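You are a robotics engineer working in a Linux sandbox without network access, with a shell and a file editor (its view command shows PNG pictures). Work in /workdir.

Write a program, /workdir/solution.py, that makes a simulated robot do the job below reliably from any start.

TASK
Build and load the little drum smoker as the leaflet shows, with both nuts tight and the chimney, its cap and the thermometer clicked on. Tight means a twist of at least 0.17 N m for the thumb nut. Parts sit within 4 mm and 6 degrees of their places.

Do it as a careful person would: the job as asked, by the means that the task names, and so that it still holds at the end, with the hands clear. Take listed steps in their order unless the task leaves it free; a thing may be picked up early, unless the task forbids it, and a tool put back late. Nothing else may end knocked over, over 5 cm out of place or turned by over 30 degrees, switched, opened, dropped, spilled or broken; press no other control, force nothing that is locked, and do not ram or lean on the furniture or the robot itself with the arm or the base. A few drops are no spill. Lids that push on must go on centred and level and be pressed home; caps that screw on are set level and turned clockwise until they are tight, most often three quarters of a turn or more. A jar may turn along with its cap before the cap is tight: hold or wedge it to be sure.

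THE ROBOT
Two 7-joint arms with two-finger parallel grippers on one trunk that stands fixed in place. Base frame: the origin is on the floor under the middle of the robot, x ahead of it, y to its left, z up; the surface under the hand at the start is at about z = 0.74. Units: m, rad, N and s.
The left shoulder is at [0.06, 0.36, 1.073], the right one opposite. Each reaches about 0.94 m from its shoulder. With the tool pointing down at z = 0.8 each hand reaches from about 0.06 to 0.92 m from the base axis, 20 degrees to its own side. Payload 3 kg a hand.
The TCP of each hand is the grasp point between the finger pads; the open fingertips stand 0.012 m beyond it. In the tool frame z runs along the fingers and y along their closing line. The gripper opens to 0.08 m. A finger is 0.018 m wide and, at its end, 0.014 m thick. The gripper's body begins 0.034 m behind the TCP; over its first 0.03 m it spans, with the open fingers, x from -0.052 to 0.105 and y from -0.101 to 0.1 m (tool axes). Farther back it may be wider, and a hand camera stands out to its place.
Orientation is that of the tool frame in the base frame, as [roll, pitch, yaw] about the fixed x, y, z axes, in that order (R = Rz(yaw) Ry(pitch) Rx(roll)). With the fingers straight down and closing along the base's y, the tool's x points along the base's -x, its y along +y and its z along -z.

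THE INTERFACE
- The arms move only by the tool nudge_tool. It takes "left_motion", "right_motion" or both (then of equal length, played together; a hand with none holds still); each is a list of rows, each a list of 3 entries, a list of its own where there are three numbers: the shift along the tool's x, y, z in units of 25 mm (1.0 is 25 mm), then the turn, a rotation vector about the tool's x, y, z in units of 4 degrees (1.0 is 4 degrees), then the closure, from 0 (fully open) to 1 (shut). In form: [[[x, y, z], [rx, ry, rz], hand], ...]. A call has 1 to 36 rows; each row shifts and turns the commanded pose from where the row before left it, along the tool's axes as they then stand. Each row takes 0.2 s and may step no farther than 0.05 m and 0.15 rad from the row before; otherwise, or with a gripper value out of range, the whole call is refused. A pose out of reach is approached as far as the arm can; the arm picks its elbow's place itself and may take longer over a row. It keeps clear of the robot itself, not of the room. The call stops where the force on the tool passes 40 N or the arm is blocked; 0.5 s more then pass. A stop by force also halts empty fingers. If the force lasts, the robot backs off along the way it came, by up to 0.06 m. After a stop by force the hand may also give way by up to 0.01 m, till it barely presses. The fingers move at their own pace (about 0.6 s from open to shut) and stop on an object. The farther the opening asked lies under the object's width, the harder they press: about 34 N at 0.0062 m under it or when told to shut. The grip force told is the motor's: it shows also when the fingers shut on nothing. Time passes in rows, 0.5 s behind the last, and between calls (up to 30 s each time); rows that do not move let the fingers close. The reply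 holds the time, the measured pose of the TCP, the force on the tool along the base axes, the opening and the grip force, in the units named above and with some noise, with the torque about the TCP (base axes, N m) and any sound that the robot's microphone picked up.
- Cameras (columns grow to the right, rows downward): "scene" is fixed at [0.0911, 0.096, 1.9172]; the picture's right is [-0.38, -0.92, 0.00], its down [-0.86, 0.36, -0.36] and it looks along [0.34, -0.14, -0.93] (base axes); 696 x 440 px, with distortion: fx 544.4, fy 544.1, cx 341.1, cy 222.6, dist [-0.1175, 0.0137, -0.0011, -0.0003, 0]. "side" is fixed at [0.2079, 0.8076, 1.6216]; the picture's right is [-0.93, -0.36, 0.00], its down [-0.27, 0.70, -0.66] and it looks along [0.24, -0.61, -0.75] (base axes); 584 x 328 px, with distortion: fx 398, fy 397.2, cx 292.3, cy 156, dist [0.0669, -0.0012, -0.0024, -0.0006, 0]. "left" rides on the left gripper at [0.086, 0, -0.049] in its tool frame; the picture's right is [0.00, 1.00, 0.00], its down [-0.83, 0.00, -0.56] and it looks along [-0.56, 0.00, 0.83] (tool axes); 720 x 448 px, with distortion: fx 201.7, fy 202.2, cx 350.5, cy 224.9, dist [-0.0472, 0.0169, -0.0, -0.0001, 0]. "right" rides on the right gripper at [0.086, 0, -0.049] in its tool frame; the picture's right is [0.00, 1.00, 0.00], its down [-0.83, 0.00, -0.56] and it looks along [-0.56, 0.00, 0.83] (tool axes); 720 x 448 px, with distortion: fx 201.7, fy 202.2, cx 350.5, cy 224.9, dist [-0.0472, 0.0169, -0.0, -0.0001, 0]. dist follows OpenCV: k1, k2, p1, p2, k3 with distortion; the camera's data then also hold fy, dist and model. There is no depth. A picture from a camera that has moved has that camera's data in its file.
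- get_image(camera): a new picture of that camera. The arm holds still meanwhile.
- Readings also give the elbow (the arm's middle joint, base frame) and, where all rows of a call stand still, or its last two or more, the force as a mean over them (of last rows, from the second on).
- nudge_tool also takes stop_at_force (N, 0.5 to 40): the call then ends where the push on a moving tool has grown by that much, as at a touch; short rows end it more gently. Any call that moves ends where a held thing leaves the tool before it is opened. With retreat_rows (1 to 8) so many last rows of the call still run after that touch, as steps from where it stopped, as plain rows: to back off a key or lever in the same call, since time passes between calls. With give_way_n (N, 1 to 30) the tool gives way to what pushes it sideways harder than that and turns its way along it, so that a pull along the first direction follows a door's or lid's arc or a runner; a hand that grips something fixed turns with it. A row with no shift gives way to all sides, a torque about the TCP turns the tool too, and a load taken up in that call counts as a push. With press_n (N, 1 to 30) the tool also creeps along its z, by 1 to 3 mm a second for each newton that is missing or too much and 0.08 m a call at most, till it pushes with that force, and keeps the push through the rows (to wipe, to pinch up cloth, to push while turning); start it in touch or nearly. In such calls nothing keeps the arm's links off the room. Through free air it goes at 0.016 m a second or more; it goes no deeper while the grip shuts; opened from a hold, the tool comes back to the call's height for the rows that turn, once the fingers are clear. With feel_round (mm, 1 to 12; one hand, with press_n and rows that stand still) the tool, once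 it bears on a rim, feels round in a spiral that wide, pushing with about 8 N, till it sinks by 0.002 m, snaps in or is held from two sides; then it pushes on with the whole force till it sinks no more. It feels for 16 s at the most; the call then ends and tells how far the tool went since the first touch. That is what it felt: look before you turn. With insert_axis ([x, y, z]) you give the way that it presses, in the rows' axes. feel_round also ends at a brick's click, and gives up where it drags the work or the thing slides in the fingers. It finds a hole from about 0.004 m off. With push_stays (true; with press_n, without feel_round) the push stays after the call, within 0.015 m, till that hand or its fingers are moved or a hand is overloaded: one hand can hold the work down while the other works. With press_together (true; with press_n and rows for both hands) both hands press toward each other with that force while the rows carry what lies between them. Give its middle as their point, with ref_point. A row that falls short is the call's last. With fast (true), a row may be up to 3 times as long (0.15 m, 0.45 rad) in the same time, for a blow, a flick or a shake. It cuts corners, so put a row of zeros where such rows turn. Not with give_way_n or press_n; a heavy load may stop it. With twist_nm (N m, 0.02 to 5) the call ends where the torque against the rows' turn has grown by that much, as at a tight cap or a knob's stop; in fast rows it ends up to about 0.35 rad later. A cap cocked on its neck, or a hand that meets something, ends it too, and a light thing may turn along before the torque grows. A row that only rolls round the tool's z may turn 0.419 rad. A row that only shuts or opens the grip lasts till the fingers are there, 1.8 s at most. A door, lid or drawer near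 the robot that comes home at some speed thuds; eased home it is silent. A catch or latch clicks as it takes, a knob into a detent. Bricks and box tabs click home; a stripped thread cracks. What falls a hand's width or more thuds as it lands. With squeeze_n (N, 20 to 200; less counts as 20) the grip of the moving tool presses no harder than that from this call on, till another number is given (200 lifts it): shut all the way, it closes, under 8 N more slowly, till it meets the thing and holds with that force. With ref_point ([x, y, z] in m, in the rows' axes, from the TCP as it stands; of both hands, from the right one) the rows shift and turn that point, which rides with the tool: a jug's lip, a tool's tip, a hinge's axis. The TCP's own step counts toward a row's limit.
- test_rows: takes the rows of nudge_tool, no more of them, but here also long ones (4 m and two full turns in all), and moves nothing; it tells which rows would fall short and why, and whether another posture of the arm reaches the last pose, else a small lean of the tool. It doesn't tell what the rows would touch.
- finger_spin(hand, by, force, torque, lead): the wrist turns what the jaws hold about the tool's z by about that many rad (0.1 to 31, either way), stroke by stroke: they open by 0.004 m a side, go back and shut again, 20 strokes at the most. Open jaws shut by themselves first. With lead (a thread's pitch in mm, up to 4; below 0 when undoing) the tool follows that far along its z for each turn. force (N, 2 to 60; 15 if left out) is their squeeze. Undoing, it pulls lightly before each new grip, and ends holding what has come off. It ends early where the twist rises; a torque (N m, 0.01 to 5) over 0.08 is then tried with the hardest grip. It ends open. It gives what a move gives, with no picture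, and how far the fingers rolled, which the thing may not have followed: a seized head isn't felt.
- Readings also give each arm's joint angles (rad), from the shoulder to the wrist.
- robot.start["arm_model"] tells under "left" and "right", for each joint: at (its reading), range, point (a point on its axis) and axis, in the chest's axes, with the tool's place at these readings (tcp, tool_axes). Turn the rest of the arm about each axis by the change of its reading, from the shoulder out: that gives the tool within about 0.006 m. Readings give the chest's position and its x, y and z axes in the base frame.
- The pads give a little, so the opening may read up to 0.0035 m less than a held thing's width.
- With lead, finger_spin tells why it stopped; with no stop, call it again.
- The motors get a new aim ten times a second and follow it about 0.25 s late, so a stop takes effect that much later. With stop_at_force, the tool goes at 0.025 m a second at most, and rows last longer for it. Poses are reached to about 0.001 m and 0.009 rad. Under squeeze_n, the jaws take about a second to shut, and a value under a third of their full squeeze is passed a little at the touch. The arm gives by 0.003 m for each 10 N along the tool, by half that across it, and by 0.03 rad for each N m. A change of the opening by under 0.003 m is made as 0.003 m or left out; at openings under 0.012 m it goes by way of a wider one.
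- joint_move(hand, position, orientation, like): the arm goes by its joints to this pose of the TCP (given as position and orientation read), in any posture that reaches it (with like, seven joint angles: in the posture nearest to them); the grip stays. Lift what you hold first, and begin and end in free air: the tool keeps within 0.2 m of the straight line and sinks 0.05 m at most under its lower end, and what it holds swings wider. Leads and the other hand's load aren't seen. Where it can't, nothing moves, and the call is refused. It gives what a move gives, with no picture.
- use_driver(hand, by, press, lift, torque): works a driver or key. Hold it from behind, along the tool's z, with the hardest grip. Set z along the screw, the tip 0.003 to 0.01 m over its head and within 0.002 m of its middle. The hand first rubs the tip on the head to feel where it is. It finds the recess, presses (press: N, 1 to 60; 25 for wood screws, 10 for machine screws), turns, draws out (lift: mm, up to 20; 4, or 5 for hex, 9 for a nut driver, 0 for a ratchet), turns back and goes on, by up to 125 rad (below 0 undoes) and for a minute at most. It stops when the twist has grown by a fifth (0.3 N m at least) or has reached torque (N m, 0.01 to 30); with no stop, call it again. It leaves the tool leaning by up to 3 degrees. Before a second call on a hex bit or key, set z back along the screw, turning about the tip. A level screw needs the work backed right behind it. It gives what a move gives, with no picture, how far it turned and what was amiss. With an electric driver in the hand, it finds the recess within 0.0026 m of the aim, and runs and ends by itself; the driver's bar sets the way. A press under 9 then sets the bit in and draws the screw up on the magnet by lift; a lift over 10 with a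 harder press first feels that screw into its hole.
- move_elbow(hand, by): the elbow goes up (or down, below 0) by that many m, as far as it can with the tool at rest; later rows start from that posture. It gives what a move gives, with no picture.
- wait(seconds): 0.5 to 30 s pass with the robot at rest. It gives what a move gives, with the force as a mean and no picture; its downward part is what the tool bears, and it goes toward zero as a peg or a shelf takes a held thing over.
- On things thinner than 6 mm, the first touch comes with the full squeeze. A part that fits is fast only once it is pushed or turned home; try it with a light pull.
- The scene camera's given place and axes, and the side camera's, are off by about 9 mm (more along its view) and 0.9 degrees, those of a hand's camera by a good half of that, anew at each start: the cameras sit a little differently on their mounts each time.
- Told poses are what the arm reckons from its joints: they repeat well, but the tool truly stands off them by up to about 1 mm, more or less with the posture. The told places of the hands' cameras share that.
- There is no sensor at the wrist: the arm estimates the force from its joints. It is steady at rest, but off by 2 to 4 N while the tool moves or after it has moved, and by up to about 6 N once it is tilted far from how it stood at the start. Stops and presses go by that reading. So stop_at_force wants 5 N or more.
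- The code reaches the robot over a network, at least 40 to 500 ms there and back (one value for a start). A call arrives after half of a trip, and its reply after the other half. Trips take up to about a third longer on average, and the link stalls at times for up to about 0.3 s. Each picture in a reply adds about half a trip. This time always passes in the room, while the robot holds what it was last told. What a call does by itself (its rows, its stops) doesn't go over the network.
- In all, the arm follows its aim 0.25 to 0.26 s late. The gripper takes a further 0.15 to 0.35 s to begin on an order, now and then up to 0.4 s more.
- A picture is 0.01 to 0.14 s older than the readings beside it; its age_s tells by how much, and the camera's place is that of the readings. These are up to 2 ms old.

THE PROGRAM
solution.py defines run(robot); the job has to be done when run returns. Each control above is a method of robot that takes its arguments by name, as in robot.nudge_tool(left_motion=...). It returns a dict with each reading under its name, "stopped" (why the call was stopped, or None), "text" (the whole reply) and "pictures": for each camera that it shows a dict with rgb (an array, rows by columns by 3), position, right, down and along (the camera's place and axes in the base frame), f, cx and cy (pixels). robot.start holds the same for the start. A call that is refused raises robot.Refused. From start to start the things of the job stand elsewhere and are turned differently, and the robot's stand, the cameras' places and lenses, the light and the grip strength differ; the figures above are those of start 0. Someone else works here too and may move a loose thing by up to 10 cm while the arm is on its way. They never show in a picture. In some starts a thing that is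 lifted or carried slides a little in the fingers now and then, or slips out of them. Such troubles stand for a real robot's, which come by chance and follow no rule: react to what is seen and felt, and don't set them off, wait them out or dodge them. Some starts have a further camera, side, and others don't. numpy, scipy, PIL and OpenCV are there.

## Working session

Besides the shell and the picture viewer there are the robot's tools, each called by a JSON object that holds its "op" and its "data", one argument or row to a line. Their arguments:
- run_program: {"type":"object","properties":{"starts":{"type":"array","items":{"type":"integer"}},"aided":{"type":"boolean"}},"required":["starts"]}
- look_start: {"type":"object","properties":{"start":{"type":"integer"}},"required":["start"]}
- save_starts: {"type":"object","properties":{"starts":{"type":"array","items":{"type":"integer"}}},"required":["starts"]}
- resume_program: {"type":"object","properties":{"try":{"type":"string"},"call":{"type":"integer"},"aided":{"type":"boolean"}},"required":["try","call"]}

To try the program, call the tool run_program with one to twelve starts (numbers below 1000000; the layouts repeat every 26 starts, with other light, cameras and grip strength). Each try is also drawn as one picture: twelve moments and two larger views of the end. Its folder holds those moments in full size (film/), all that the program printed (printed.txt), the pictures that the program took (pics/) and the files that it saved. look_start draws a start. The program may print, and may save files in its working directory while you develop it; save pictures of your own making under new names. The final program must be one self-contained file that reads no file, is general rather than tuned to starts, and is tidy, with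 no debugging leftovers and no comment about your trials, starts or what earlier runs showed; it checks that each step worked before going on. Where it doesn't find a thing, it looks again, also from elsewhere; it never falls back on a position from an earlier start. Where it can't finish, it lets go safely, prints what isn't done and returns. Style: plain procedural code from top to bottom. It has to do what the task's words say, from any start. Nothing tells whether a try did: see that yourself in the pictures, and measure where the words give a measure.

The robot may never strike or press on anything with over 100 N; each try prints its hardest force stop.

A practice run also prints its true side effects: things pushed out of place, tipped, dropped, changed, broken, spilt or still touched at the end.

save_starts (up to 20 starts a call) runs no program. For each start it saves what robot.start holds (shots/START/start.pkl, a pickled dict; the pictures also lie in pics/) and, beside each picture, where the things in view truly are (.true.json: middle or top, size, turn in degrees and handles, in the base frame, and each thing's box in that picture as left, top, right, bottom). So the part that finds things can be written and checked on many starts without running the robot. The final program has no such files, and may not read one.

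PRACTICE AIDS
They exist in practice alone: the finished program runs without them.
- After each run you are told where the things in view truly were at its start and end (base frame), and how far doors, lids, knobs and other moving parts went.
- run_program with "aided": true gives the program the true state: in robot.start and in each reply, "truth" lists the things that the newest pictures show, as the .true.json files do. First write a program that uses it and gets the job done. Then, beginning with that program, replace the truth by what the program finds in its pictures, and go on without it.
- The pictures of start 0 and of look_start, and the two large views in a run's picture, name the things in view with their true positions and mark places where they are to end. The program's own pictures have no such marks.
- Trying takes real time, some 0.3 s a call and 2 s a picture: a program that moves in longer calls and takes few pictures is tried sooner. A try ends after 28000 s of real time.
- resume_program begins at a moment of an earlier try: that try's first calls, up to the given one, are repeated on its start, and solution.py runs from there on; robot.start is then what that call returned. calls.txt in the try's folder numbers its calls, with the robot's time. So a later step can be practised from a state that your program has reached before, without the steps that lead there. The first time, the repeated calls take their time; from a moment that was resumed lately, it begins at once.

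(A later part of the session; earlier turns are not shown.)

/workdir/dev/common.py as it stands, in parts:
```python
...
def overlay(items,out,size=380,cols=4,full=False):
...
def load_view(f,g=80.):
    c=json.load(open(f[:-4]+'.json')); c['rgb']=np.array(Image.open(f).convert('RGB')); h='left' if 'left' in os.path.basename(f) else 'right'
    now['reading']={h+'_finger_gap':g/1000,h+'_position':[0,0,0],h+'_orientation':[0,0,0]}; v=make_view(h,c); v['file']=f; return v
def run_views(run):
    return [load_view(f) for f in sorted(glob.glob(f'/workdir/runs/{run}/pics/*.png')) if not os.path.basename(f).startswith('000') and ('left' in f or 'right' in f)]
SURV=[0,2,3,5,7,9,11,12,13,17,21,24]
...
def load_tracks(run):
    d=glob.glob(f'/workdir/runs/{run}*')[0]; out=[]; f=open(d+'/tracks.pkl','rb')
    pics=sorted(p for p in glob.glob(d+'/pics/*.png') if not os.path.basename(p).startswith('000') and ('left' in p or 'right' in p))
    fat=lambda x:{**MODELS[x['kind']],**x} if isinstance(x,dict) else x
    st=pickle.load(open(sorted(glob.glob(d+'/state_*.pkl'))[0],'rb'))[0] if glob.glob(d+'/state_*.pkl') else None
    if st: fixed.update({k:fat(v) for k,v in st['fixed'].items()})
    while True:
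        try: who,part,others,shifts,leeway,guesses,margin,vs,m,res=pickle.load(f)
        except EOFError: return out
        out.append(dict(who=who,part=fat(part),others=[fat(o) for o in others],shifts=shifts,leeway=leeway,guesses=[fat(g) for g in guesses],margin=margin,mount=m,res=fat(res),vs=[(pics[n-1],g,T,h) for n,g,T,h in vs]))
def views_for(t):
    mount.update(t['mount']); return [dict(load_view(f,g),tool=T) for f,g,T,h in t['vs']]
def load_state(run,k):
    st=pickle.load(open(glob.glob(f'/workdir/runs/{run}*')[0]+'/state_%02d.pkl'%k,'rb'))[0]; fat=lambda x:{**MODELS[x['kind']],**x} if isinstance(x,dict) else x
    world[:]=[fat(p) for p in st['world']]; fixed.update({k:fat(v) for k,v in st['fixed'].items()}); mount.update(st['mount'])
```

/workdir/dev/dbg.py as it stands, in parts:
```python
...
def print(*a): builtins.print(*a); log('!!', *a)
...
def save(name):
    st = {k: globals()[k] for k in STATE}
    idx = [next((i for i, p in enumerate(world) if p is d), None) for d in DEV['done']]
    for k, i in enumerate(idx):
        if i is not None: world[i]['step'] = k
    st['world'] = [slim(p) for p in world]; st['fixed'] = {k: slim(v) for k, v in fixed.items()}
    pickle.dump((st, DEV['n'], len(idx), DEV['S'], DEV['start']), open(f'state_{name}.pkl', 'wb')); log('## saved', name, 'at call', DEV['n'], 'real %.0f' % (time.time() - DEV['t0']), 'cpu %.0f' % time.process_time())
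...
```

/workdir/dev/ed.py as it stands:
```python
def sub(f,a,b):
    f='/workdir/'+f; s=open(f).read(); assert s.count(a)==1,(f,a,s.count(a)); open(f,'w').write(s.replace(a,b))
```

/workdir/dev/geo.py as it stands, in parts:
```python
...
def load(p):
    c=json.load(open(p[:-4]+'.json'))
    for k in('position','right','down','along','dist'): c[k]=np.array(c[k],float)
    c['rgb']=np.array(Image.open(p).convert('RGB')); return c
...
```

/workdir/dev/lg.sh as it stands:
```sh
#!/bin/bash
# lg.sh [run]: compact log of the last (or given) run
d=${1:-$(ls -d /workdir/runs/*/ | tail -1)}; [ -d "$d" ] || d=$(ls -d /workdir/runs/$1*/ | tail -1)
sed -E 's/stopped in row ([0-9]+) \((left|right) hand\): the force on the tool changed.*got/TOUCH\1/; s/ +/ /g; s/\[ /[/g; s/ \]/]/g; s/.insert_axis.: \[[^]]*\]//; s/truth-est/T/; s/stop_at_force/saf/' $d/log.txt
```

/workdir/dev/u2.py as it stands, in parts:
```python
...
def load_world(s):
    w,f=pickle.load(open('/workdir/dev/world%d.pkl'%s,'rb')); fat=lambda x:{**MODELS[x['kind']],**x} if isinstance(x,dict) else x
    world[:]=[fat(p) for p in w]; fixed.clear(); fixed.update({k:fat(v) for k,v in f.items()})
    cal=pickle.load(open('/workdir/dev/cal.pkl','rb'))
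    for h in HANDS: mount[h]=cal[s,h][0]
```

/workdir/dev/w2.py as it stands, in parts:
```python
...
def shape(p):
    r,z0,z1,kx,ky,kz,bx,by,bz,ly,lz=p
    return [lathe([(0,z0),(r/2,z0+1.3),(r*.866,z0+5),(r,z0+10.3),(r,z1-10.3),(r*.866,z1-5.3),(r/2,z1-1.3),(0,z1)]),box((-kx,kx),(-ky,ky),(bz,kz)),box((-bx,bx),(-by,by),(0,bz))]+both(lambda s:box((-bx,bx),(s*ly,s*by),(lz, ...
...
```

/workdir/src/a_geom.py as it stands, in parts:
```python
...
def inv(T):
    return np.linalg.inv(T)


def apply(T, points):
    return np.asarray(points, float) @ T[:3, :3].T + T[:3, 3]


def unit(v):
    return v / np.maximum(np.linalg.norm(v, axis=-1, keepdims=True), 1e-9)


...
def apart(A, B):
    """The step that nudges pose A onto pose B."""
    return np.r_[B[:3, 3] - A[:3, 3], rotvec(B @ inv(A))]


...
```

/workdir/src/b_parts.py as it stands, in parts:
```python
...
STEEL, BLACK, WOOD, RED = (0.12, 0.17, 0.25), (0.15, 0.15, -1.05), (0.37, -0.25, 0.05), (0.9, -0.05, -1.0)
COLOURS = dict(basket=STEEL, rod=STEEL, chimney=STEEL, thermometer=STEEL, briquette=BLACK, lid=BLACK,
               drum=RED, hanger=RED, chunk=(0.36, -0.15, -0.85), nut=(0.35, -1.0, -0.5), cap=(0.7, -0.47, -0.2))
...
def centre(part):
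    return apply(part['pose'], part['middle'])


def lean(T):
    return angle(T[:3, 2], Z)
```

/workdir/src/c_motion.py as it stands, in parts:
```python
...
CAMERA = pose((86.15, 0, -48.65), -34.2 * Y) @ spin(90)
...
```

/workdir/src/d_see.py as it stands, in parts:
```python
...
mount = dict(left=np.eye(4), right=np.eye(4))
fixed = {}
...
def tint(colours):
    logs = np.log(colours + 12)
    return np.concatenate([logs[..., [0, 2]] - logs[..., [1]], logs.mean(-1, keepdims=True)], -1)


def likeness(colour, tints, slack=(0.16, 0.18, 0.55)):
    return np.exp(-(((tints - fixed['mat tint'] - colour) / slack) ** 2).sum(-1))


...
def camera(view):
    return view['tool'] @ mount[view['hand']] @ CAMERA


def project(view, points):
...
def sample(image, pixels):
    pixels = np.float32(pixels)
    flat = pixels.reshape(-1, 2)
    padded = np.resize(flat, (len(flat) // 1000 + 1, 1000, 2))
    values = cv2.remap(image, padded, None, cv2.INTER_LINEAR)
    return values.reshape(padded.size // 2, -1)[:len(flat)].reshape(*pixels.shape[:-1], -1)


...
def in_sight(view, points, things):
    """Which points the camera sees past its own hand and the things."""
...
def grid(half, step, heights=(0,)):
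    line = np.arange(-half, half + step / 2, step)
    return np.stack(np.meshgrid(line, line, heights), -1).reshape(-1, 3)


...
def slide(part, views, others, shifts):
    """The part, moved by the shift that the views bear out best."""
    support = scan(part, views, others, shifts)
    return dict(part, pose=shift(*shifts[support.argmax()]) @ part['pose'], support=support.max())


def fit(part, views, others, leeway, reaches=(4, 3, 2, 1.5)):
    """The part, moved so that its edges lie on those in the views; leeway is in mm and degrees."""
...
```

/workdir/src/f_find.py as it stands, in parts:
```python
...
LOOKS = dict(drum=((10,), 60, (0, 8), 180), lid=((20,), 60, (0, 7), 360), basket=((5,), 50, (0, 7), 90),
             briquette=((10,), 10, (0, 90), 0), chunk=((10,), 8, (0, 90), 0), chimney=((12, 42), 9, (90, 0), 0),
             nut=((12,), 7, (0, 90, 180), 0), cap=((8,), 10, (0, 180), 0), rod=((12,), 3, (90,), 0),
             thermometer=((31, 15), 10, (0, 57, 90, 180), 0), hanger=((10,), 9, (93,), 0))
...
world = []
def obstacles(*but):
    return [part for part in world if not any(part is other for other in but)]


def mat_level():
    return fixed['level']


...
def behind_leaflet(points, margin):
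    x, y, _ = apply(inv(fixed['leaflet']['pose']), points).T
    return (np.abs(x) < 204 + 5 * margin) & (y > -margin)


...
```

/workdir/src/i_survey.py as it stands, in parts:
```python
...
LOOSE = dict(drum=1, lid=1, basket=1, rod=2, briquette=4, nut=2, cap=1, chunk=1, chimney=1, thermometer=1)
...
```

```bash
cd /workdir; cat dev/u1.py dev/u2.py dev/ed.py; nproc; free -g | head -2
```

```text
exec(open("/workdir/dev/common.py").read())
cal=pickle.load(open('cal.pkl','rb')); W={}
for s in [int(a) for a in sys.argv[1:]] or SURV:
    print('==',s,end=' ')
    vs=run_views(f'011_start{s}')
    for h in HANDS: mount[h]=cal[s,h][0]
    world[:]=[]; fixed.clear(); t1=time.time()
    find_base=lambda: (thing('base',cal[s,'right'][1]['pose']),vs)
    survey()
    for kind,n in LOOSE.items():
        f=loose_parts(kind); o=[]; bad=False
        for p in f:
            tr=[np.array(t['centre'])*1000-centre(p) for t in truth(s) if kind in t['name'].split()]
            e=min(tr,key=np.linalg.norm) if tr else centre(p)
            bad|= bool(tr) and np.linalg.norm(e)>3.5 or p['support']<.55
            o.append('%.2f l%.0f%s'%(p['support'],lean(p['pose']),e.round(0).astype(int) if not tr or np.linalg.norm(e)>2.5 else ''))
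        if kind in('chimney',) or len(f)<n or bad: print(kind[:3],'|'.join(o),end='; ')
    print('%.0fs'%(time.time()-t1),flush=True)
    slim=lambda x:{k:v for k,v in x.items() if k not in ('cloud','solids','middle','radius')} if isinstance(x,dict) else x
    pickle.dump(([slim(p) for p in world],{k:slim(v) for k,v in fixed.items()}),open('world%d.pkl'%s,'wb'))
exec(open("/workdir/dev/common.py").read())
def load_world(s):
    w,f=pickle.load(open('/workdir/dev/world%d.pkl'%s,'rb')); fat=lambda x:{**MODELS[x['kind']],**x} if isinstance(x,dict) else x
    world[:]=[fat(p) for p in w]; fixed.clear(); fixed.update({k:fat(v) for k,v in f.items()})
    cal=pickle.load(open('/workdir/dev/cal.pkl','rb'))
    for h in HANDS: mount[h]=cal[s,h][0]
def sub(f,a,b):
    f='/workdir/'+f; s=open(f).read(); assert s.count(a)==1,(f,a,s.count(a)); open(f,'w').write(s.replace(a,b))
2
               total        used        free      shared  buff/cache   available
Mem:               3           0           3           0           0           3
```

```bash
cd /workdir; cat > dev/y2.py <<'E'
exec(open('/workdir/dev/u2.py').read())
def blobs(view, s):
    if ('b',s) not in view['masks']:
        g=view['grain']; soft=cv2.GaussianBlur(np.dstack([g,np.linalg.norm(g,axis=2)]),(0,0),s)
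        view['masks']['b',s]=np.float32(soft[...,2]-np.linalg.norm(soft[...,:2],axis=2))
    return view['masks']['b',s]
def tints2(views, points, others=()):
    layers = []
    for view in views:
        rays = unit(points - camera(view)[:3, 3])
        useful = in_sight(view, points, list(others)) & (rays[:, 2] < -0.6)
        if others:
            useful &= in_sight(view, points + 90 * rays, [fixed['leaflet']])
        px=project(view, points)
        layers.append(np.where(useful[:, None], np.c_[tint(sample(view['image'], px)),sample(blobs(view,4),px),sample(blobs(view,7),px)], 9))
    layers = np.sort(layers, 0)
    middle = np.maximum((layers < 9).sum(0) - 1, 0)[None]
    return (np.take_along_axis(layers, middle // 2, 0) + np.take_along_axis(layers, -(-middle // 2), 0))[0] / 2
def fields(views, others, around, half, heights):
    places = grid(half, 4) + (*around[:2], mat_level())
    x, y, _ = apply(inv(fixed['mat']['pose']), places).T
    free = (np.abs(x) < 660) & (y > -205) & (y < 300)
    taken = np.vstack([apply(other['pose'], other['cloud']) for other in others if other['kind'] not in ('leaflet', 'block', 'rests')])
    free[free] = KDTree(taken[:, :2]).query(places[free, :2], distance_upper_bound=5)[0] > 5
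    out={}
    for h in heights:
        ok=free & ~behind_leaflet(places + h * Z, 12); seen=np.full((len(places),5),9,np.float32)
        seen[ok]=tints2(views,places[ok]+h*Z,others); out[h]=seen
    return places,out
if __name__=='__main__':
    data=[]
    for s in SURV:
        load_world(s); vs=run_views(f'011_start{s}')
        small=[p for p in world if p['kind'] in ('briquette','chunk','chimney','nut','cap','thermometer')]
        places,out=fields(vs,obstacles(*small),fixed['mat']['pose'][:3,3],680,(10,31,42))
        keep=(np.abs(places[:,0]-fixed['mat']['pose'][0,3])<330)
        n=int(len(places)**.5)
        data.append((s,np.float32(places[keep]),{h:v[keep] for h,v in out.items()},n,[(p['kind'],centre(p),lean(p['pose'])) for p in small],fixed['mat tint']))
    load_state('034',18); d=glob.glob('/workdir/runs/034*')[0]; S=world[0]['pose']
    world[:]=[p for p in world if p['kind']!='chimney']; true=apply(S,(260.6,-175.4,24))
    for names in (457,459,461),(571,573,575),(587,589,591):
        views=[load_view(f'{d}/pics/{n}_right.png') for n in names]
        places,out=fields(views,world,true,200,(10,31,42))
        data.append((names[0],places,out,int(len(places)**.5),[('chimney',true,0)],fixed['mat tint']))
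    pickle.dump(data,open('/tmp/fields.pkl','wb'))
    ims=[]
    for s,places,out,n,small,mt in data[:2]+data[4:6]:
        ims.append(np.hstack([np.clip(np.where(out[h][:,c]<9,out[h][:,c],0).reshape(n,-1).T*700,0,255) for h,c in ((10,3),(10,4),(42,3),(42,4))]))
    ims.append(np.hstack([cv2.resize(np.clip(np.where(out[h][:,c]<9,out[h][:,c],0).reshape(n,-1).T*700,0,255),(113,113)) for s,places,out,n,small,mt in data[-3:] for h,c in ((10,3),(10,4),(42,3),(42,4))]))
    w=min(i.shape[1] for i in ims); Image.fromarray(np.uint8(np.vstack([i[:,:w] for i in ims]))).save('/workdir/v/a.png')
E
time python dev/y2.py
```

```text
real	2m14.407s
user	2m16.269s
sys	0m0.873s
```

View /workdir/v/a.png

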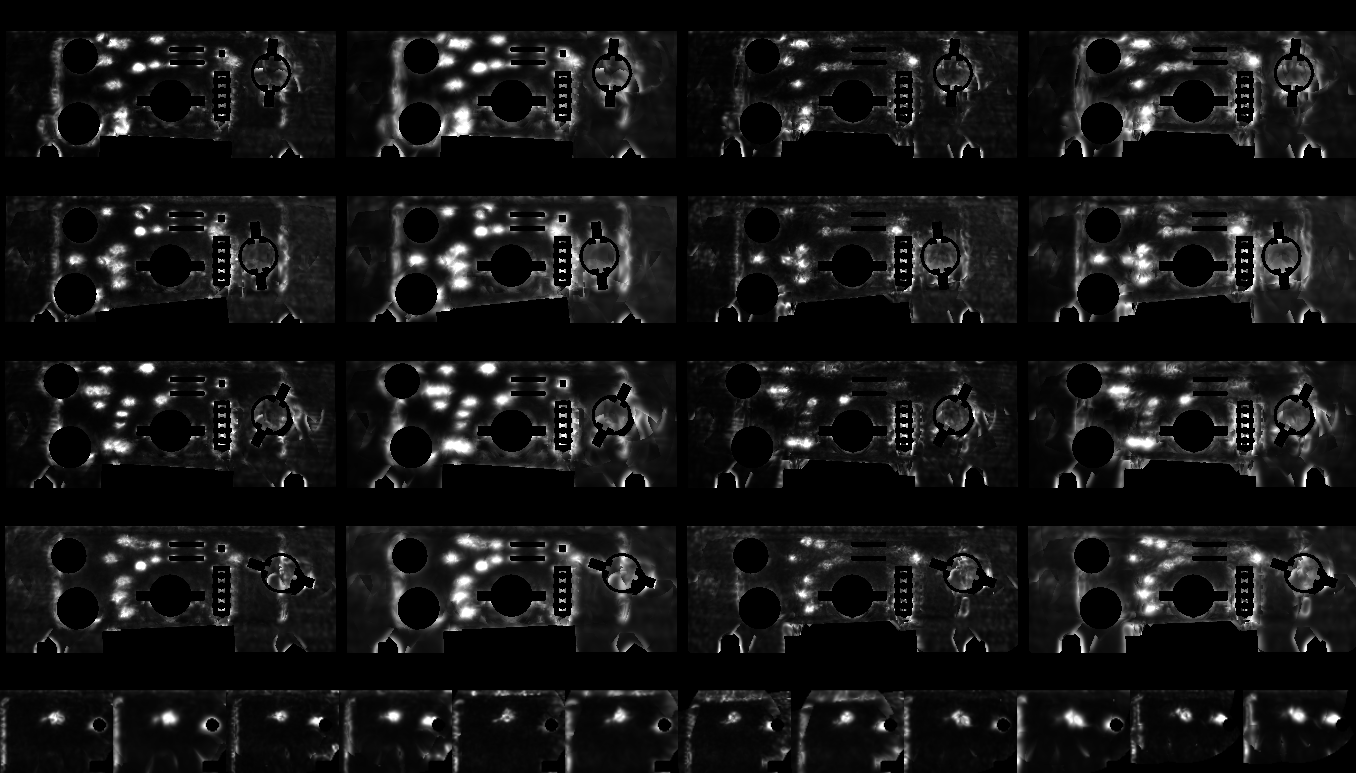

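```bash
cd /workdir; cat > dev/y3.py <<'E'
exec(open('/workdir/dev/common.py').read())
data=pickle.load(open('/tmp/fields.pkl','rb'))
def old(kind,seen):
    plain = likeness((0, 0, 0), seen[:,:3], (0.12, 0.16, 0.45)) + likeness(WOOD, seen[:,:3], (0.2, 0.2, 0.9))
    return (likeness(COLOURS[kind], seen[:,:3]) + 0.3 * (plain < 0.4))*(seen[:,0]<9)
def add(c,k): return lambda kind,seen: old(kind,seen)+k*seen[:,c]*(seen[:,0]<9)
def mul(c,b,top): return lambda kind,seen: (old(kind,seen)+b)*np.minimum(seen[:,c]/top,1)*(seen[:,0]<9)
def mul2(c,b,top): return lambda kind,seen: (likeness(COLOURS[kind], seen[:,:3])+b)*np.minimum(seen[:,c]/top,1)*(seen[:,0]<9)
H=dict(briquette=(10,),chunk=(10,),chimney=(10,42),nut=(10,),cap=(10,),thermometer=(31,10))
for name,f in dict(old=old,add4=add(4,2),mul3=mul(3,.2,.3),mul4=mul(4,.2,.3),m24=mul2(4,.4,.3),m23=mul2(3,.4,.3),m24b=mul2(4,.4,.4)).items():
    ranks={k:[] for k in H}
    for s,places,out,n,small,mt in data:
        fixed['mat tint']=mt
        for kind,c,l in small:
            radius=LOOKS[kind][1]
            m=np.max([ndimage.gaussian_filter(f(kind,out[h]).reshape(n,-1),radius/4/1.5) for h in H[kind]],0).ravel()
            for k2,c2,_ in small:
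                if c2 is not c and (k2==kind or list(LOOSE).index(k2)<list(LOOSE).index(kind)): m[np.linalg.norm((places-c2)[:,:2],axis=1)<21]=0
            for r in range(30):
                p=places[m.argmax()]
                if np.linalg.norm((p-c)[:2])<15: break
                m[np.linalg.norm((places-p)[:,:2],axis=1)<radius+14]=0
            ranks[kind].append(r)
    print(name,{k:(v if k in('chimney','thermometer') else max(v)) for k,v in ranks.items()})
E
time python dev/y3.py
```

```text
old {'briquette': 0, 'chunk': 1, 'chimney': [0, 0, 0, 0, 0, 9, 0, 0, 0, 0, 0, 0, 13, 25, 14], 'nut': 0, 'cap': 0, 'thermometer': [0, 0, 0, 0, 0, 0, 0, 1, 0, 0, 1, 0]}
add4 {'briquette': 0, 'chunk': 1, 'chimney': [2, 1, 3, 1, 1, 2, 1, 1, 1, 2, 29, 2, 1, 0, 1], 'nut': 0, 'cap': 0, 'thermometer': [0, 0, 0, 0, 0, 0, 0, 3, 0, 0, 0, 0]}
mul3 {'briquette': 0, 'chunk': 1, 'chimney': [29, 29, 29, 29, 29, 5, 1, 29, 29, 6, 29, 29, 0, 0, 0], 'nut': 0, 'cap': 0, 'thermometer': [0, 0, 0, 0, 0, 0, 0, 0, 0, 0, 0, 0]}
mul4 {'briquette': 0, 'chunk': 1, 'chimney': [29, 29, 29, 29, 1, 2, 1, 29, 1, 3, 29, 29, 0, 0, 0], 'nut': 0, 'cap': 0, 'thermometer': [0, 0, 0, 0, 0, 0, 0, 0, 0, 0, 0, 0]}
m24 {'briquette': 0, 'chunk': 1, 'chimney': [29, 29, 29, 29, 1, 6, 1, 29, 2, 3, 29, 29, 0, 0, 1], 'nut': 0, 'cap': 0, 'thermometer': [0, 0, 0, 0, 0, 0, 0, 0, 0, 0, 0, 0]}
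m23 {'briquette': 0, 'chunk': 1, 'chimney': [29, 29, 29, 29, 29, 7, 1, 29, 29, 5, 29, 29, 0, 0, 0], 'nut': 0, 'cap': 0, 'thermometer': [0, 0, 0, 0, 0, 0, 0, 0, 0, 0, 0, 0]}
m24b {'briquette': 0, 'chunk': 1, 'chimney': [29, 29, 29, 29, 1, 3, 1, 29, 29, 3, 29, 29, 0, 0, 0], 'nut': 0, 'cap': 0, 'thermometer': [0, 0, 0, 0, 0, 0, 0, 0, 0, 0, 0, 0]}
real	0m29.034s
user	0m26.390s
sys	0m2.430s
```

```bash
cd /workdir; dev/lg.sh 034 | sed -n '/== 7/,/== 9/p' | grep -v " pic " | cut -c1-260; dev/lg.sh 034 | grep -E "confirm" | cut -c1-150
```

```text
== 7 install drum
132 t280/3 r nudge 17 {'fast': True} [526. -318.4 347.] y-0 l0.2 F [-0.7 -0.3 -0.7] Mz0.13 gap 39.9/0 q3 -0.2 
 plan drum [-454.4 -60.4 0.9] l8.5 y-169.7 s0.76 T[-0.2 1.8 0.1] tilt 9 yaw -170.0 left [31.2 66.8 106.] pitch 0 cpu 0.3
134 t283/3 l nudge 11 {'fast': True} [-399.6 -79.2 176.5] y-15 l8.7 F [-0.9 1.4 -1.] Mz0.02 gap 14.1/0 q3 -0.1 
 take [-0.1 0.3 0.1 -0.1 -0.1 -0.2] drum [-454.7 -60.5 1.1] l8.6 y-169.9 s0.75 T[-0. 1.4 -0.] tilt 9 yaw -170.0
136 t287/3 l nudge 13 {'saf': 9} [-400.4 -78.9 116.6] y-15 l8.6 F [-0.7 -0.5 1.2] Mz0.13 gap 14.1/0 q3 -0.0 
137 t288/2 l nudge 1 [-400.4 -78.8 116.7] y-15 l8.6 F [-0.7 -0.6 1.3] Mz0.17 gap 3.4/34 q3 -0.0 
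138 t292/9 l nudge 19 [-30.7 -67.4 206.3] y-115 l0.7 F [0.7 1.4 -6.3] Mz-0.02 gap 3.4/34 q3 0.3 
 measure_load [0. -0.3 1.7 0. 0.2 -0.6] drum [-1.5 -0.9 97.7] l0.8 y90.7 s0.62 T[0.5 2.4 -0.5] tilt 1 yaw 90.0
 follow [-2.2 -1.5 0. -0. -0. -0.6] base [0.6 -0.5 -0.1] l0.1 y-90.5 s0.66 
140 t293/2 l nudge 1 [-32.7 -66.2 200.9] y-116 l0.6 F [-0.6 0.5 -5.7] Mz-0.03 gap 3.4/34 q3 0.3 
141 t295/5 l nudge 10 {'saf': 6} [-30.9 -66.8 194.7] y-116 l0.4 F [0.4 -2.3 -7.2] Mz0.04 gap 3.4/34 q3 0.3 TOUCH5 
142 t296/6 l nudge 5 {'press_n': 8} [-29.1 -66.6 190.8] y-116 l0.5 F [0.6 -4.6 1.9] Mz0.20 gap 3.4/34 q3 0.3 
143 t313/49 l nudge 5 {'press_n': 8, 'feel_round': 4} [-27. -71.2 186.6] y-117 l0.7 F [-0.7 -4.8 1.2] Mz-0.01 gap 3.4/34 q3 0.3 {'the left tool went since the first touch': [-0.0047, -0.0023, -0.0043]}
144 t315/6 l nudge 3 [-34.2 -65. 206.5] y-115 l1.0 F [1.5 0.2 -9.3] Mz0.13 gap 3.4/34 q3 0.3 
 measure_load [1.9 0. 2.8 -0.2 0.4 -0.1] drum [-4.8 0.9 96.9] l0.8 y89.7 s0.46 T[0.5 1.9 1.3] tilt 3 yaw 90.0
 follow [-2.6 1. 0. -0. -0. -0.6] base [-0.4 -3. -0.1] l0.1 y-91.1 s0.50 
146 t318/3 l nudge 2 [-31. -70. 201.8] y-116 l0.6 F [-1. -1. -4.3] Mz0.16 gap 3.4/34 q3 0.3 
147 t320/8 l nudge 10 {'saf': 6} [-32. -69.1 178.7] y-116 l0.9 F [-1. -0.4 -2.3] Mz0.08 gap 3.4/34 q3 0.3 
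 lowered -0.9
148 t323/4 l nudge 6 [-31. -68.9 242.2] y-116 l0.9 F [-2. 0.1 -0.3] Mz0.11 gap 11.3/0 q3 0.3 
 confirm [0. -0.2 2.3 -0.1 -0.1 0.4] drum [-0.2 -3. 72.5] l0.2 y-90.7 s0.69 T[0.8 0.8 -1.3] tilt 0 yaw 89.0
## saved 07 at call 149 real 486 cpu 27
== 8 install nut
 plan nut [82.2 -217.8 -0.2] l0.0 y-90.0 s0.68 T[-1.1 0.2 0.5] tilt 0 yaw 76.0 left [-4. 0. 21.5] pitch 15 cpu 1.9
151 t328/2 l nudge 10 {'fast': True} [77.3 -218.2 80.8] y-90 l15.0 F [-0.7 0.2 0.1] Mz0.10 gap 36.3/0 q3 0.4 
 take [-1.5 -2.7 0.1 0. 0. -0.] nut [84.9 -219.3 -0.1] l0.0 y-90.0 s0.72 T[0.4 2.8 0.5] tilt 0 yaw 76.0
153 t332/4 l nudge 13 {'saf': 9} [80.4 -218.6 22.6] y-90 l15.0 F [0.3 1.2 1.1] Mz0.08 gap 36.3/0 q3 0.3 
154 t333/3 l nudge 1 [80.3 -218.5 22.1] y-90 l15.0 F [0. 0.8 0.1] Mz0.08 gap 23.9/33 q3 0.3 
155 t337/9 l nudge 16 [-121. -2.8 123.8] y-90 l15.0 F [0.9 -0.4 -3.5] Mz0.09 gap 23.9/34 q3 0.3 
 measure_load [3.1 -0.1 -2.3 0. 6.7 0.] nut [-119.8 -2.7 103.7] l6.7 y-90.3 s0.30 T[0.4 0.6 -0.7] tilt 1 yaw 76.0
 follow [-0. -2.5 0.1 0. -0. -0.3] drum [2.3 -3. 70.3] l0.1 y-91.0 s0.61 T[0.8 3.4 0.9] tilt 0 yaw 89.0
157 t338/2 l nudge 2 [-116.9 -0.7 112.2] y-91 l21.7 F [1.1 0.7 -0.9] Mz-0.02 gap 23.9/34 q3 0.4 
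158 t339/3 l nudge 6 {'saf': 6} [-117.4 -0.7 110.4] y-91 l21.6 F [0.7 0. -1.5] Mz0.06 gap 23.9/34 q3 0.4 TOUCH3 
159 t341/5 l nudge 5 {'press_n': 8} [-117.4 -0.5 110.3] y-92 l21.6 F [-2.9 1.3 7.] Mz0.08 gap 23.9/34 q3 0.4 
160 t346/16 l nudge 5 {'press_n': 8, 'feel_round': 4} [-121.2 -0.5 102.] y-91 l22.1 F [1.1 1.8 -0.2] Mz-0.07 gap 23.7/34 q3 0.4 stopped in row 5 (left hand): it sank and bears again, or is held from two sides; the commanded pose is now the measured one {'the l
 lowered 2.7
161 t348/3 l nudge 6 [-121.6 -1. 167.1] y-91 l22.1 F [0.2 -0.1 -1.4] Mz-0.01 gap 32.8/0 q3 0.4 
 confirm [1.3 0.6 0.1 -0.5 -1.2 0.] nut [-114.3 0.1 79.9] l1.1 y-91.0 s0.49 T[-0.2 4.7 1.] tilt 0 yaw 74.0
## saved 08 at call 162 real 542 cpu 30
== 9 install nut
 confirm [0.4 1.4 -0.1 -0.1 -0.4 0.] briquette [-45.6 1.1 31.] l0.3 y-90.0 s0.62 T[-0.1 -0.5 1.] tilt 0 yaw 24.0
 confirm [0.1 -0.1 0.1 0.1 0.1 -0.] briquette [-1. -40.1 31.1] l0.2 y-89.9 s0.53 T[-1. 0.1 0.8] tilt 0 yaw -169.0
 confirm [0. -0.2 2.3 -0.1 -0.1 0.4] drum [-0.2 -3. 72.5] l0.2 y-90.7 s0.69 T[0.8 0.8 -1.3] tilt 0 yaw 89.0
 confirm [1.3 0.6 0.1 -0.5 -1.2 0.] nut [-114.3 0.1 79.9] l1.1 y-91.0 s0.49 T[-0.2 4.7 1.] tilt 0 yaw 74.0
 confirm [-2. -0.5 2.3 0.1 0.3 -0.] nut [115.4 -5.1 82.] l0.4 y-91.0 s0.43 T[-0. 1.6 -1.3] tilt 0 yaw 168.0
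 confirm [-0.3 0. -0.1 0. -0. 0.2] rod [0.7 20.4 172.3] l90.0 y-175.3 s0.82 T[0.3 3.7 1.9] tilt 17 yaw -90.0
 confirm [-0.4 -0. -0. 0. -0. 0.1] rod [0.2 -27.7 172.5] l90.0 y175.1 s0.86 T[0.4 3.2 1.6] tilt 15 yaw -90.0
 confirm [-0.1 0.8 6.1 -0.5 0.2 -0.] hanger [42.1 -4.1 184.5] l0.6 y-90.6 s0.77 T[-0. -0.5 -4.5] tilt 0 yaw -91.0
 confirm [0.4 -0.6 0.2 0.2 0.1 -0.] hanger [43.5 -3.6 178.6] l0.3 y-90.6 s0.65 T[-0.6 0.4 1.4] tilt 0 yaw -91.0
 confirm [0.8 -1.5 3.3 -0.5 0.3 -0.7] hanger [15.9 -3. 182.1] l0.7 y-91.3 s0.75 T[1. 1.3 -2.] tilt 0 yaw -91.0
 confirm [0.4 -0.7 0.1 -0. -0. -0.1] hanger [15.1 -3.5 178.8] l0.1 y-90.7 s0.59 T[1.2 0.2 1.2] tilt 0 yaw -91.0
 confirm [-1.1 0.9 4.2 -0.9 0.4 -0.5] hanger [-14.2 -4.8 183.1] l1.0 y-91.1 s0.68 T[0.8 0.3 -3.] tilt 0 yaw -91.0
 confirm [-1.5 -0.6 2.6 -0.5 -0.8 0.9] hanger [-12.7 -5.2 181.5] l0.9 y-89.7 s0.59 T[0.5 1.6 -1.5] tilt 0 yaw -91.0
 confirm [0.5 2.5 6.1 -0.7 0.2 0.1] hanger [-15.9 -2.8 185.1] l0.8 y-90.5 s0.71 T[0.7 -0.5 -5.1] tilt 0 yaw -90.0
 confirm [0.1 0.2 0.3 -0. -0. 0.] hanger [-13.7 -3.2 179.3] l0.1 y-90.6 s0.57 T[1. 1.4 0.7] tilt 0 yaw -90.0
 confirm [-0.3 0.2 6.2 2.2 -0.2 -0.1] hanger [-41.9 -3.8 185.2] l2.2 y-90.7 s0.58 T[0.4 -2.1 -5.2] tilt 0 yaw -91.0
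 confirm [-0.4 -1.8 2.1 -1.1 -0.8 -0.1] hanger [-39.9 -3.9 181.2] l1.3 y-90.8 s0.63 T[0.2 1.8 -1.1] tilt 0 yaw -91.0
 confirm [0.2 0.5 -0.6 -0.2 0.1 0.1] lid [-0.2 -2.1 182.4] l0.3 y-84.9 s0.74 T[-0.4 -0.3 0.8] tilt 0 yaw -85.0
 confirm [0.2 0.3 -0.1 -0.2 0.1 0.] thermometer [-44. -6.9 222.] l0.3 y-84.8 s0.83 
 confirm [1.4 -0.3 -1.5 -1. 0.6 0.] chimney [43.6 3.3 218.7] l1.2 y-84.9 s0.82 
 confirm [-0.2 -0.4 -0.2 0.1 -0. -0.] cap [44.5 2.6 258.4] l0.1 y-84.9 s0.58 
```

```bash
cd /workdir; python - <<'E'
exec(open('/workdir/dev/ed.py').read())
sub('dev/common.py',"""        out.append(dict(who=who,""","""        if 'where' not in dir():
            where=[(np.array(c['position'])*1000,np.array(c['right']),p) for p in pics for c in [json.load(open(p[:-4]+'.json'))]]
            skip=next((i-vs[0][0]+1 for i,w in enumerate(where) if np.linalg.norm(w[0]-(vs[0][2]@CAMERA)[:3,3])<0.01),None)
            if skip is None: del where; pics0=None
            else: pics=pics[skip:]
        out.append(dict(who=who,""")
E
cat dev/w1.py; for r in 027 029 030 031 034; do dev/lg.sh $r | grep -E "measure_load .*nut" | cut -c1-120; done; python dev/w1.py 034 nut drum
```

```text
exec(open('/workdir/dev/common.py').read())
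run,kinds=sys.argv[1],sys.argv[2].split(',')
items=[]
for t in load_tracks(run):
    if t['who']=='measure_load' and (t['part']['kind'] in kinds or kinds==['all']):
        v=views_for(t)[0]; v['mount']=mount[v['hand']]
        kept=fit(t['part'],[v],[],np.minimum(t['leeway'],0.4),(2,1.5))
        moved=fit(best([slide(s,[v],[],t['shifts']) for s in [t['part'],*t['guesses']]]),[v],[],t['leeway'],(3,2,1.5))
        print(t['part']['kind'],'%.2f'%kept['support'],apart(t['part']['pose'],moved['pose']).round(1),'%.2f'%moved['support'])
        items+= [(v,[kept],'kept %.2f'%kept['support'])]+[(v,[moved],'moved %.2f'%moved['support'])]*(kinds!=['all'])
overlay(items,'v/a.png',300,5 if kinds==['all'] else 4)
 measure_load [1.7 0. -2.7 -0.2 -1. 0.] nut [-117.1 -0.7 103.8] l0.8 y-89.4 s0.33 T[0.8 -1.5 -1.4] tilt 1 yaw -40.0
 measure_load [0.4 0. -1.7 0.1 0.6 -0.] nut [115.1 0.8 103.5] l0.5 y90.2 s0.32 T[0.2 2.8 -1.] tilt 1 yaw -173.0
 measure_load [0. 0. -0.8 -0.1 0.5 0.] nut [-115.7 1.2 102.9] l0.6 y-89.9 s0.30 T[-0.6 0.1 -0.3] tilt 0 yaw 124.0
 measure_load [0. 0.1 0. 0. 0. 0.] nut [117.5 -0.2 102.9] l0.1 y89.7 s0.27 T[-0.2 -0.7 0.5] tilt 1 yaw -1.0
 measure_load [3.1 -0.1 -2.3 0. 6.7 0.] nut [-119.8 -2.7 103.7] l6.7 y-90.3 s0.30 T[0.4 0.6 -0.7] tilt 1 yaw 76.0
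 measure_load [0. -0. -0.9 -0.3 0.1 -0.] nut [117.5 -4.5 101.7] l0.7 y89.3 s0.38 T[-0.7 0.6 0.] tilt 0 yaw 169.0
nut 0.03 [ 3.1 -0.1 -2.3  0.   6.7  0. ] 0.30
nut 0.18 [ 0.  -0.  -0.9 -0.3  0.1 -0. ] 0.38
```

```bash
cd /workdir; python dev/w1.py 034 nut,drum; dev/lg.sh 034 | sed -n '/== 9/,/== 10/p' | grep -v " pic " | cut -c1-200
```

```text
drum 0.36 [ 0.  -0.3  1.7  0.   0.2 -0.6] 0.62
drum 0.29 [ 1.9  0.   2.8 -0.2  0.4 -0.1] 0.46
nut 0.03 [ 3.1 -0.1 -2.3  0.   6.7  0. ] 0.30
nut 0.18 [ 0.  -0.  -0.9 -0.3  0.1 -0. ] 0.38
== 9 install nut
163 t353/4 l nudge 15 {'fast': True} [-517.1 -317.9 348.5] y-0 l0.2 F [0.7 1.7 -1.8] Mz0.03 gap 32.8/0 q3 0.1 
 plan nut [161.1 -152.8 -0.6] l0.0 y-90.0 s0.71 T[0. 0.1 1.] tilt 0 yaw 154.0 right [-4. 0. 21.5] pitch 15 cpu 1.7
165 t357/3 r nudge 14 {'fast': True} [163.9 -153.2 82.] y75 l15.1 F [-1.3 1.4 -1.7] Mz0.20 gap 37.0/0 q3 0.1 
 take [0.3 0.1 0.2 -0. 0.1 0.] nut [161. -152.5 -0.4] l0.0 y75.0 s0.51 T[-0.3 0. 0.8] tilt 0 yaw 154.0
167 t361/4 r nudge 14 {'saf': 9} [166. -153.8 21.8] y75 l14.9 F [0. 1.6 -0.8] Mz0.20 gap 37.0/0 q3 0.2 
168 t362/2 r nudge 1 [166.1 -153.6 21.9] y75 l14.9 F [-0.1 1.6 -0.9] Mz0.19 gap 23.9/34 q3 0.2 
169 t364/5 r nudge 9 [122.8 -4.4 123.4] y89 l15.1 F [-0.5 2.7 -1.2] Mz0.25 gap 23.9/34 q3 0.0 
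 measure_load [0. -0. -0.9 -0.3 0.1 -0.] nut [117.5 -4.5 101.7] l0.7 y89.3 s0.38 T[-0.7 0.6 0.] tilt 0 yaw 169.0
 follow [1.9 3.3 -0. -0. 0. -0.1] drum [-1.1 -1.2 70.3] l0.1 y-91.0 s0.66 T[-1.1 0. 0.9] tilt 0 yaw 89.0
171 t366/3 r nudge 2 [120.5 -4.4 113.7] y89 l14.9 F [-1.1 0.1 -2.6] Mz0.16 gap 23.9/34 q3 0.0 
172 t367/5 r nudge 6 {'saf': 6} [119.6 -3.4 108.1] y89 l15.2 F [-2.4 0.3 -2.4] Mz0.12 gap 23.9/34 q3 0.0 TOUCH5 
173 t369/7 r nudge 5 {'press_n': 8} [119.5 -3.3 107.8] y89 l15.4 F [-7.9 0.2 6.6] Mz0.15 gap 23.9/33 q3 0.0 
174 t371/8 r nudge 5 {'press_n': 8, 'feel_round': 4} [119.2 -5. 101.6] y88 l14.9 F [-1.9 -0.6 -0.2] Mz0.19 gap 23.9/34 q3 0.0 stopped in row 5 (right hand): it sank and bears again, or is held from tw
 lowered 0.5
175 t374/3 r nudge 6 [119.3 -5.5 166.4] y88 l14.9 F [-0.4 0.1 0.] Mz0.02 gap 33.0/0 q3 0.0 
 confirm [-2. -0.5 2.3 0.1 0.3 -0.] nut [115.4 -5.1 82.] l0.4 y-91.0 s0.43 T[-0. 1.6 -1.3] tilt 0 yaw 168.0
## saved 09 at call 176 real 594 cpu 32
== 10 tighten 
```

View /workdir/v/a.png

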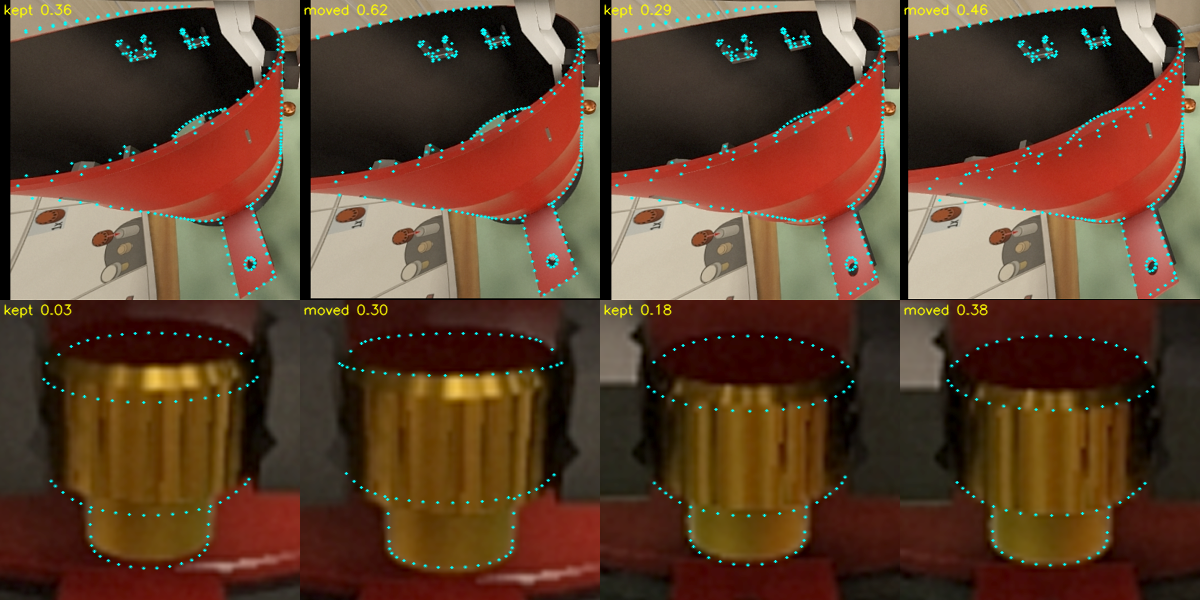

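```bash
cd /workdir; cat > dev/y4.py <<'E'
exec(open('/workdir/dev/common.py').read())
items=[]
for t in load_tracks('034'):
    if t['who']=='confirm' and t['part']['kind']=='hanger' and len(t['vs'])==1:
        v=views_for(t)[0]; v['mount']=mount[v['hand']]
        kept=fit(t['part'],[v],t['others'],np.minimum(t['leeway'],0.4),(2,1.5))
        flat=fit(slide(t['part'],[v],t['others'],grid(6,1)),[v],t['others'],(2,2,.4,1,1,3),(3,2,1.5))
        print('%.2f'%kept['support'],apart(t['part']['pose'],flat['pose']).round(1),'%.2f'%flat['support'],apart(t['part']['pose'],t['res']['pose']).round(1),'%.2f'%t['res']['support'])
        items+= [(v,[kept],'kept %.2f'%kept['support']),(v,[t['res']],'moved %.2f'%t['res']['support'])]
overlay(items[:8],'v/a.png',380,4)
E
python dev/y4.py
```

```text
0.29 [-0.1 -3.3  0.1  0.3 -0.3  1. ] 0.68 [-0.1  0.8  6.1 -0.5  0.2 -0. ] 0.77
0.23 [ 0.8 -3.8  0.1  0.2  0.1 -0.5] 0.66 [ 0.8 -1.5  3.3 -0.5  0.3 -0.7] 0.75
0.37 [-1.4 -2.3  0.   0.1  0.4 -0.3] 0.59 [-1.1  0.9  4.2 -0.9  0.4 -0.5] 0.68
0.57 [ 0.9 -1.9  0.  -0.3 -0.8  0.8] 0.59 [ 0.5  2.5  6.1 -0.7  0.2  0.1] 0.71
0.07 [-0.1 -3.6  0.  -0.1 -0.5  0.1] 0.59 [-0.3  0.2  6.2  2.2 -0.2 -0.1] 0.58
```

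View /workdir/v/a.png

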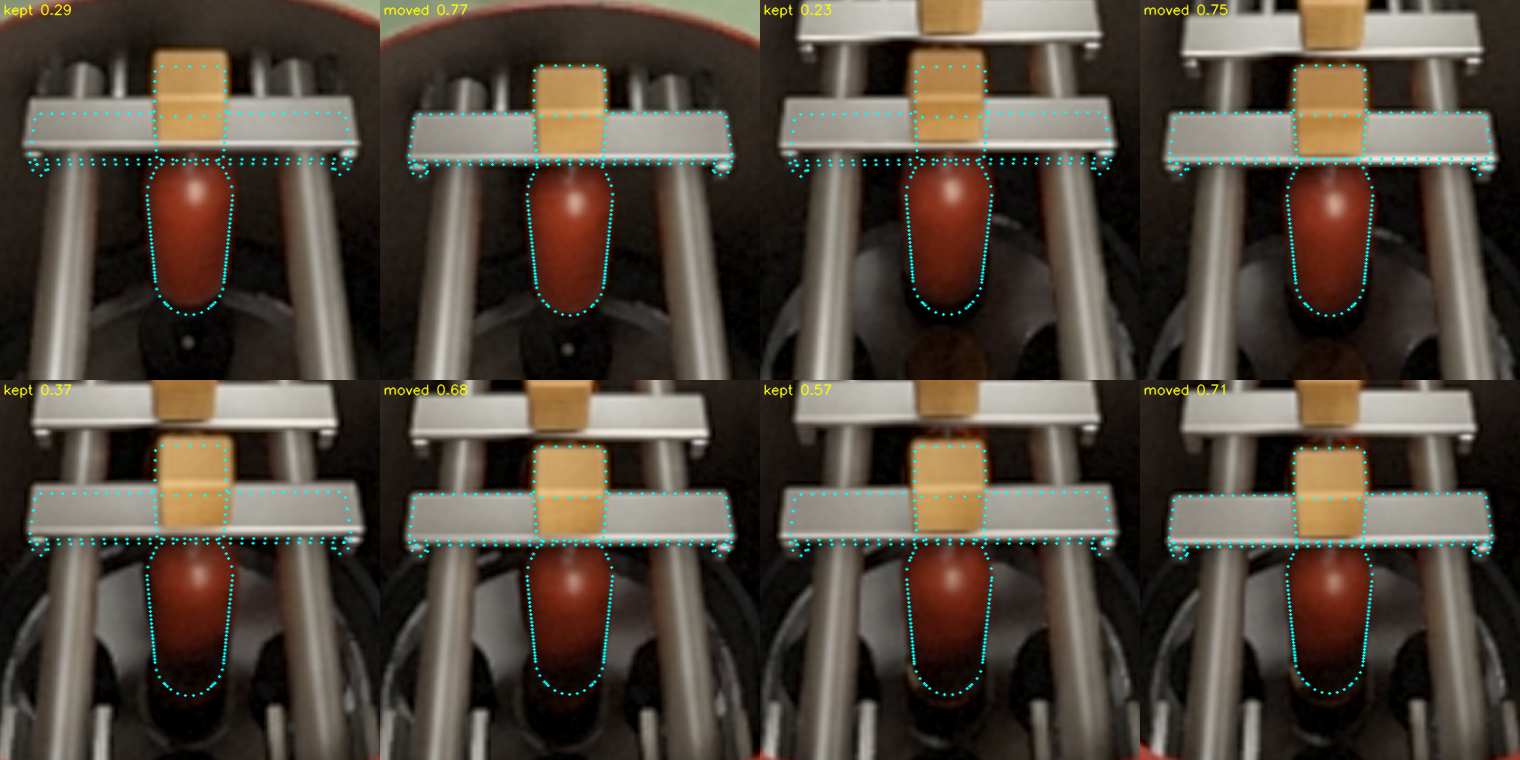

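```bash
cd /workdir; cat runs/034*/pics/457_right.json; echo; cat > dev/y5.py <<'E'
exec(open('/workdir/dev/common.py').read())
for run in sys.argv[1:]:
  print(run)
  for t in load_tracks(run):
    if t['who']=='confirm' and len(t['vs'])==1:
        c=json.load(open(t['vs'][0][0][:-4]+'.json'))
        print(t['part']['kind'][:5],c.get('age_s'),apart(t['part']['pose'],t['res']['pose'])[:3].round(1),end=' | ')
E
python dev/y5.py 034 027 029 031; for r in 027 029 031 034; do sed -n 60,66p runs/$r*/calls.txt | cut -c1-100; done
```

```text
{"position": [0.4895, -0.2086, 0.9665], "right": [0.75, 0.6615, -0.0019], "down": [0.6129, -0.6937, 0.3783], "along": [0.249, -0.2849, -0.9257], "f": 201.7, "cx": 350.5, "cy": 224.9, "fy": 202.2, "dist": [-0.0472, 0.0169, -0.0, -0.0001, 0], "model": "radial", "age_s": 0.078}
034
briqu 0.076 [ 0.4  1.4 -0.1] | briqu 0.071 [ 0.1 -0.1  0.1] | drum 0.079 [ 0.  -0.2  2.3] | nut 0.08 [1.3 0.6 0.1] | nut 0.092 [-2.  -0.5  2.3] | rod 0.066 [-0.3  0.  -0.1] | rod 0.074 [-0.4 -0.  -0. ] | hange 0.094 [-0.1  0.8  6.1] | hange 0.065 [ 0.8 -1.5  3.3] | hange 0.082 [-1.1  0.9  4.2] | hange 0.088 [0.5 2.5 6.1] | hange 0.077 [-0.3  0.2  6.2] | lid 0.072 [ 0.2  0.5 -0.6] | therm 0.088 [ 0.2  0.3 -0.1] | chimn 0.097 [ 1.4 -0.3 -1.5] | cap 0.083 [-0.2 -0.4 -0.2] | 027
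rod 0.089 [-1.6 -1.6 -0.6] | rod 0.092 [ 0.2  0.  -0. ] | hange 0.081 [ 1.1 -0.9  1. ] | hange 0.079 [ 0.5 -0.1  0.1] | hange 0.081 [ 0.2 -0.3  0.3] | hange 0.089 [-0.5  1.4  0.4] | lid 0.095 [ 0.2 -0.4 -0.1] | therm 0.082 [0.3 0.1 0.1] | 029
baske 0.043 [0.5 0.1 0.7] | chunk 0.024 [ 0.3 -0.1  0.1] | briqu 0.037 [ 0.1 -0.  -0. ] | briqu 0.044 [ 0.  -1.3  0.4] | briqu 0.041 [-0.4  0.1  0.1] | briqu 0.042 [-0.1 -0.2  0.1] | drum 0.037 [-0.1  0.1 -0.2] | nut 0.038 [ 0.1 -1.6  0.4] | nut 0.033 [-0.1  0.   0. ] | rod 0.038 [ 0.3  0.  -0. ] | rod 0.041 [ 0.1 -0.  -0. ] | hange 0.024 [ 0.1 -0.2  0.1] | hange 0.018 [ 0.5 -0.4  0.3] | hange 0.022 [0.  4.7 2.9] | hange 0.042 [-0.1 -0.2  0.2] | lid 0.047 [0.2 0.4 0.1] | therm 0.021 [0.  0.  0.1] | chimn 0.039 [ 0.3 -0.2  0. ] | cap 0.031 [0.  0.1 0.1] | 031
chunk 0.078 [-0.4 -0.2  0. ] | briqu 0.103 [-0.2  0.1 -0. ] | briqu 0.107 [-0.1 -0.2 -0.1] | briqu 0.1 [-0.3  0.2 -0.2] | briqu 0.092 [-0.1  0.2  0. ] | drum 0.081 [ 0.3 -0.2 -0.2] | nut 0.106 [-0.3  0.1 -0. ] | nut 0.106 [-1.5 -2.2  2.8] | rod 0.089 [-0.8 -2.1 -0.8] | rod 0.104 [ 0.1 -0.  -0. ] | hange 0.101 [-0.2 -0.1  0.1] | hange 0.08 [-0.3  2.   5.7] | hange 0.107 [0.9 1.4 4.1] | hange 0.102 [-0.  -0.1  0.1] | lid 0.111 [ 1.6  0.3 -0.9] | therm 0.097 [0.3 0.1 0.2] | chimn 0.107 [-0.2 -0.1  0.2] | cap 0.088 [0.2 0.1 0.1] | 60 148.0 s nudge_tool
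61 148.5 s get_image
62 156.4 s test_rows
63 159.5 s nudge_tool
64 159.9 s get_image
65 163.7 s nudge_tool
66 165.7 s nudge_tool
60 131.3 s test_rows
61 134.0 s nudge_tool
62 134.3 s get_image
63 137.7 s nudge_tool
64 138.9 s nudge_tool
65 141.7 s nudge_tool
66 141.8 s get_image
60 140.5 s nudge_tool
61 140.9 s get_image
62 152.8 s nudge_tool
63 153.2 s test_rows
64 157.6 s nudge_tool
65 157.9 s get_image
66 161.9 s nudge_tool
60 121.2 s nudge_tool
61 121.3 s get_image
62 126.8 s test_rows
63 129.5 s nudge_tool
64 129.6 s get_image
65 133.1 s nudge_tool
66 134.3 s nudge_tool
```

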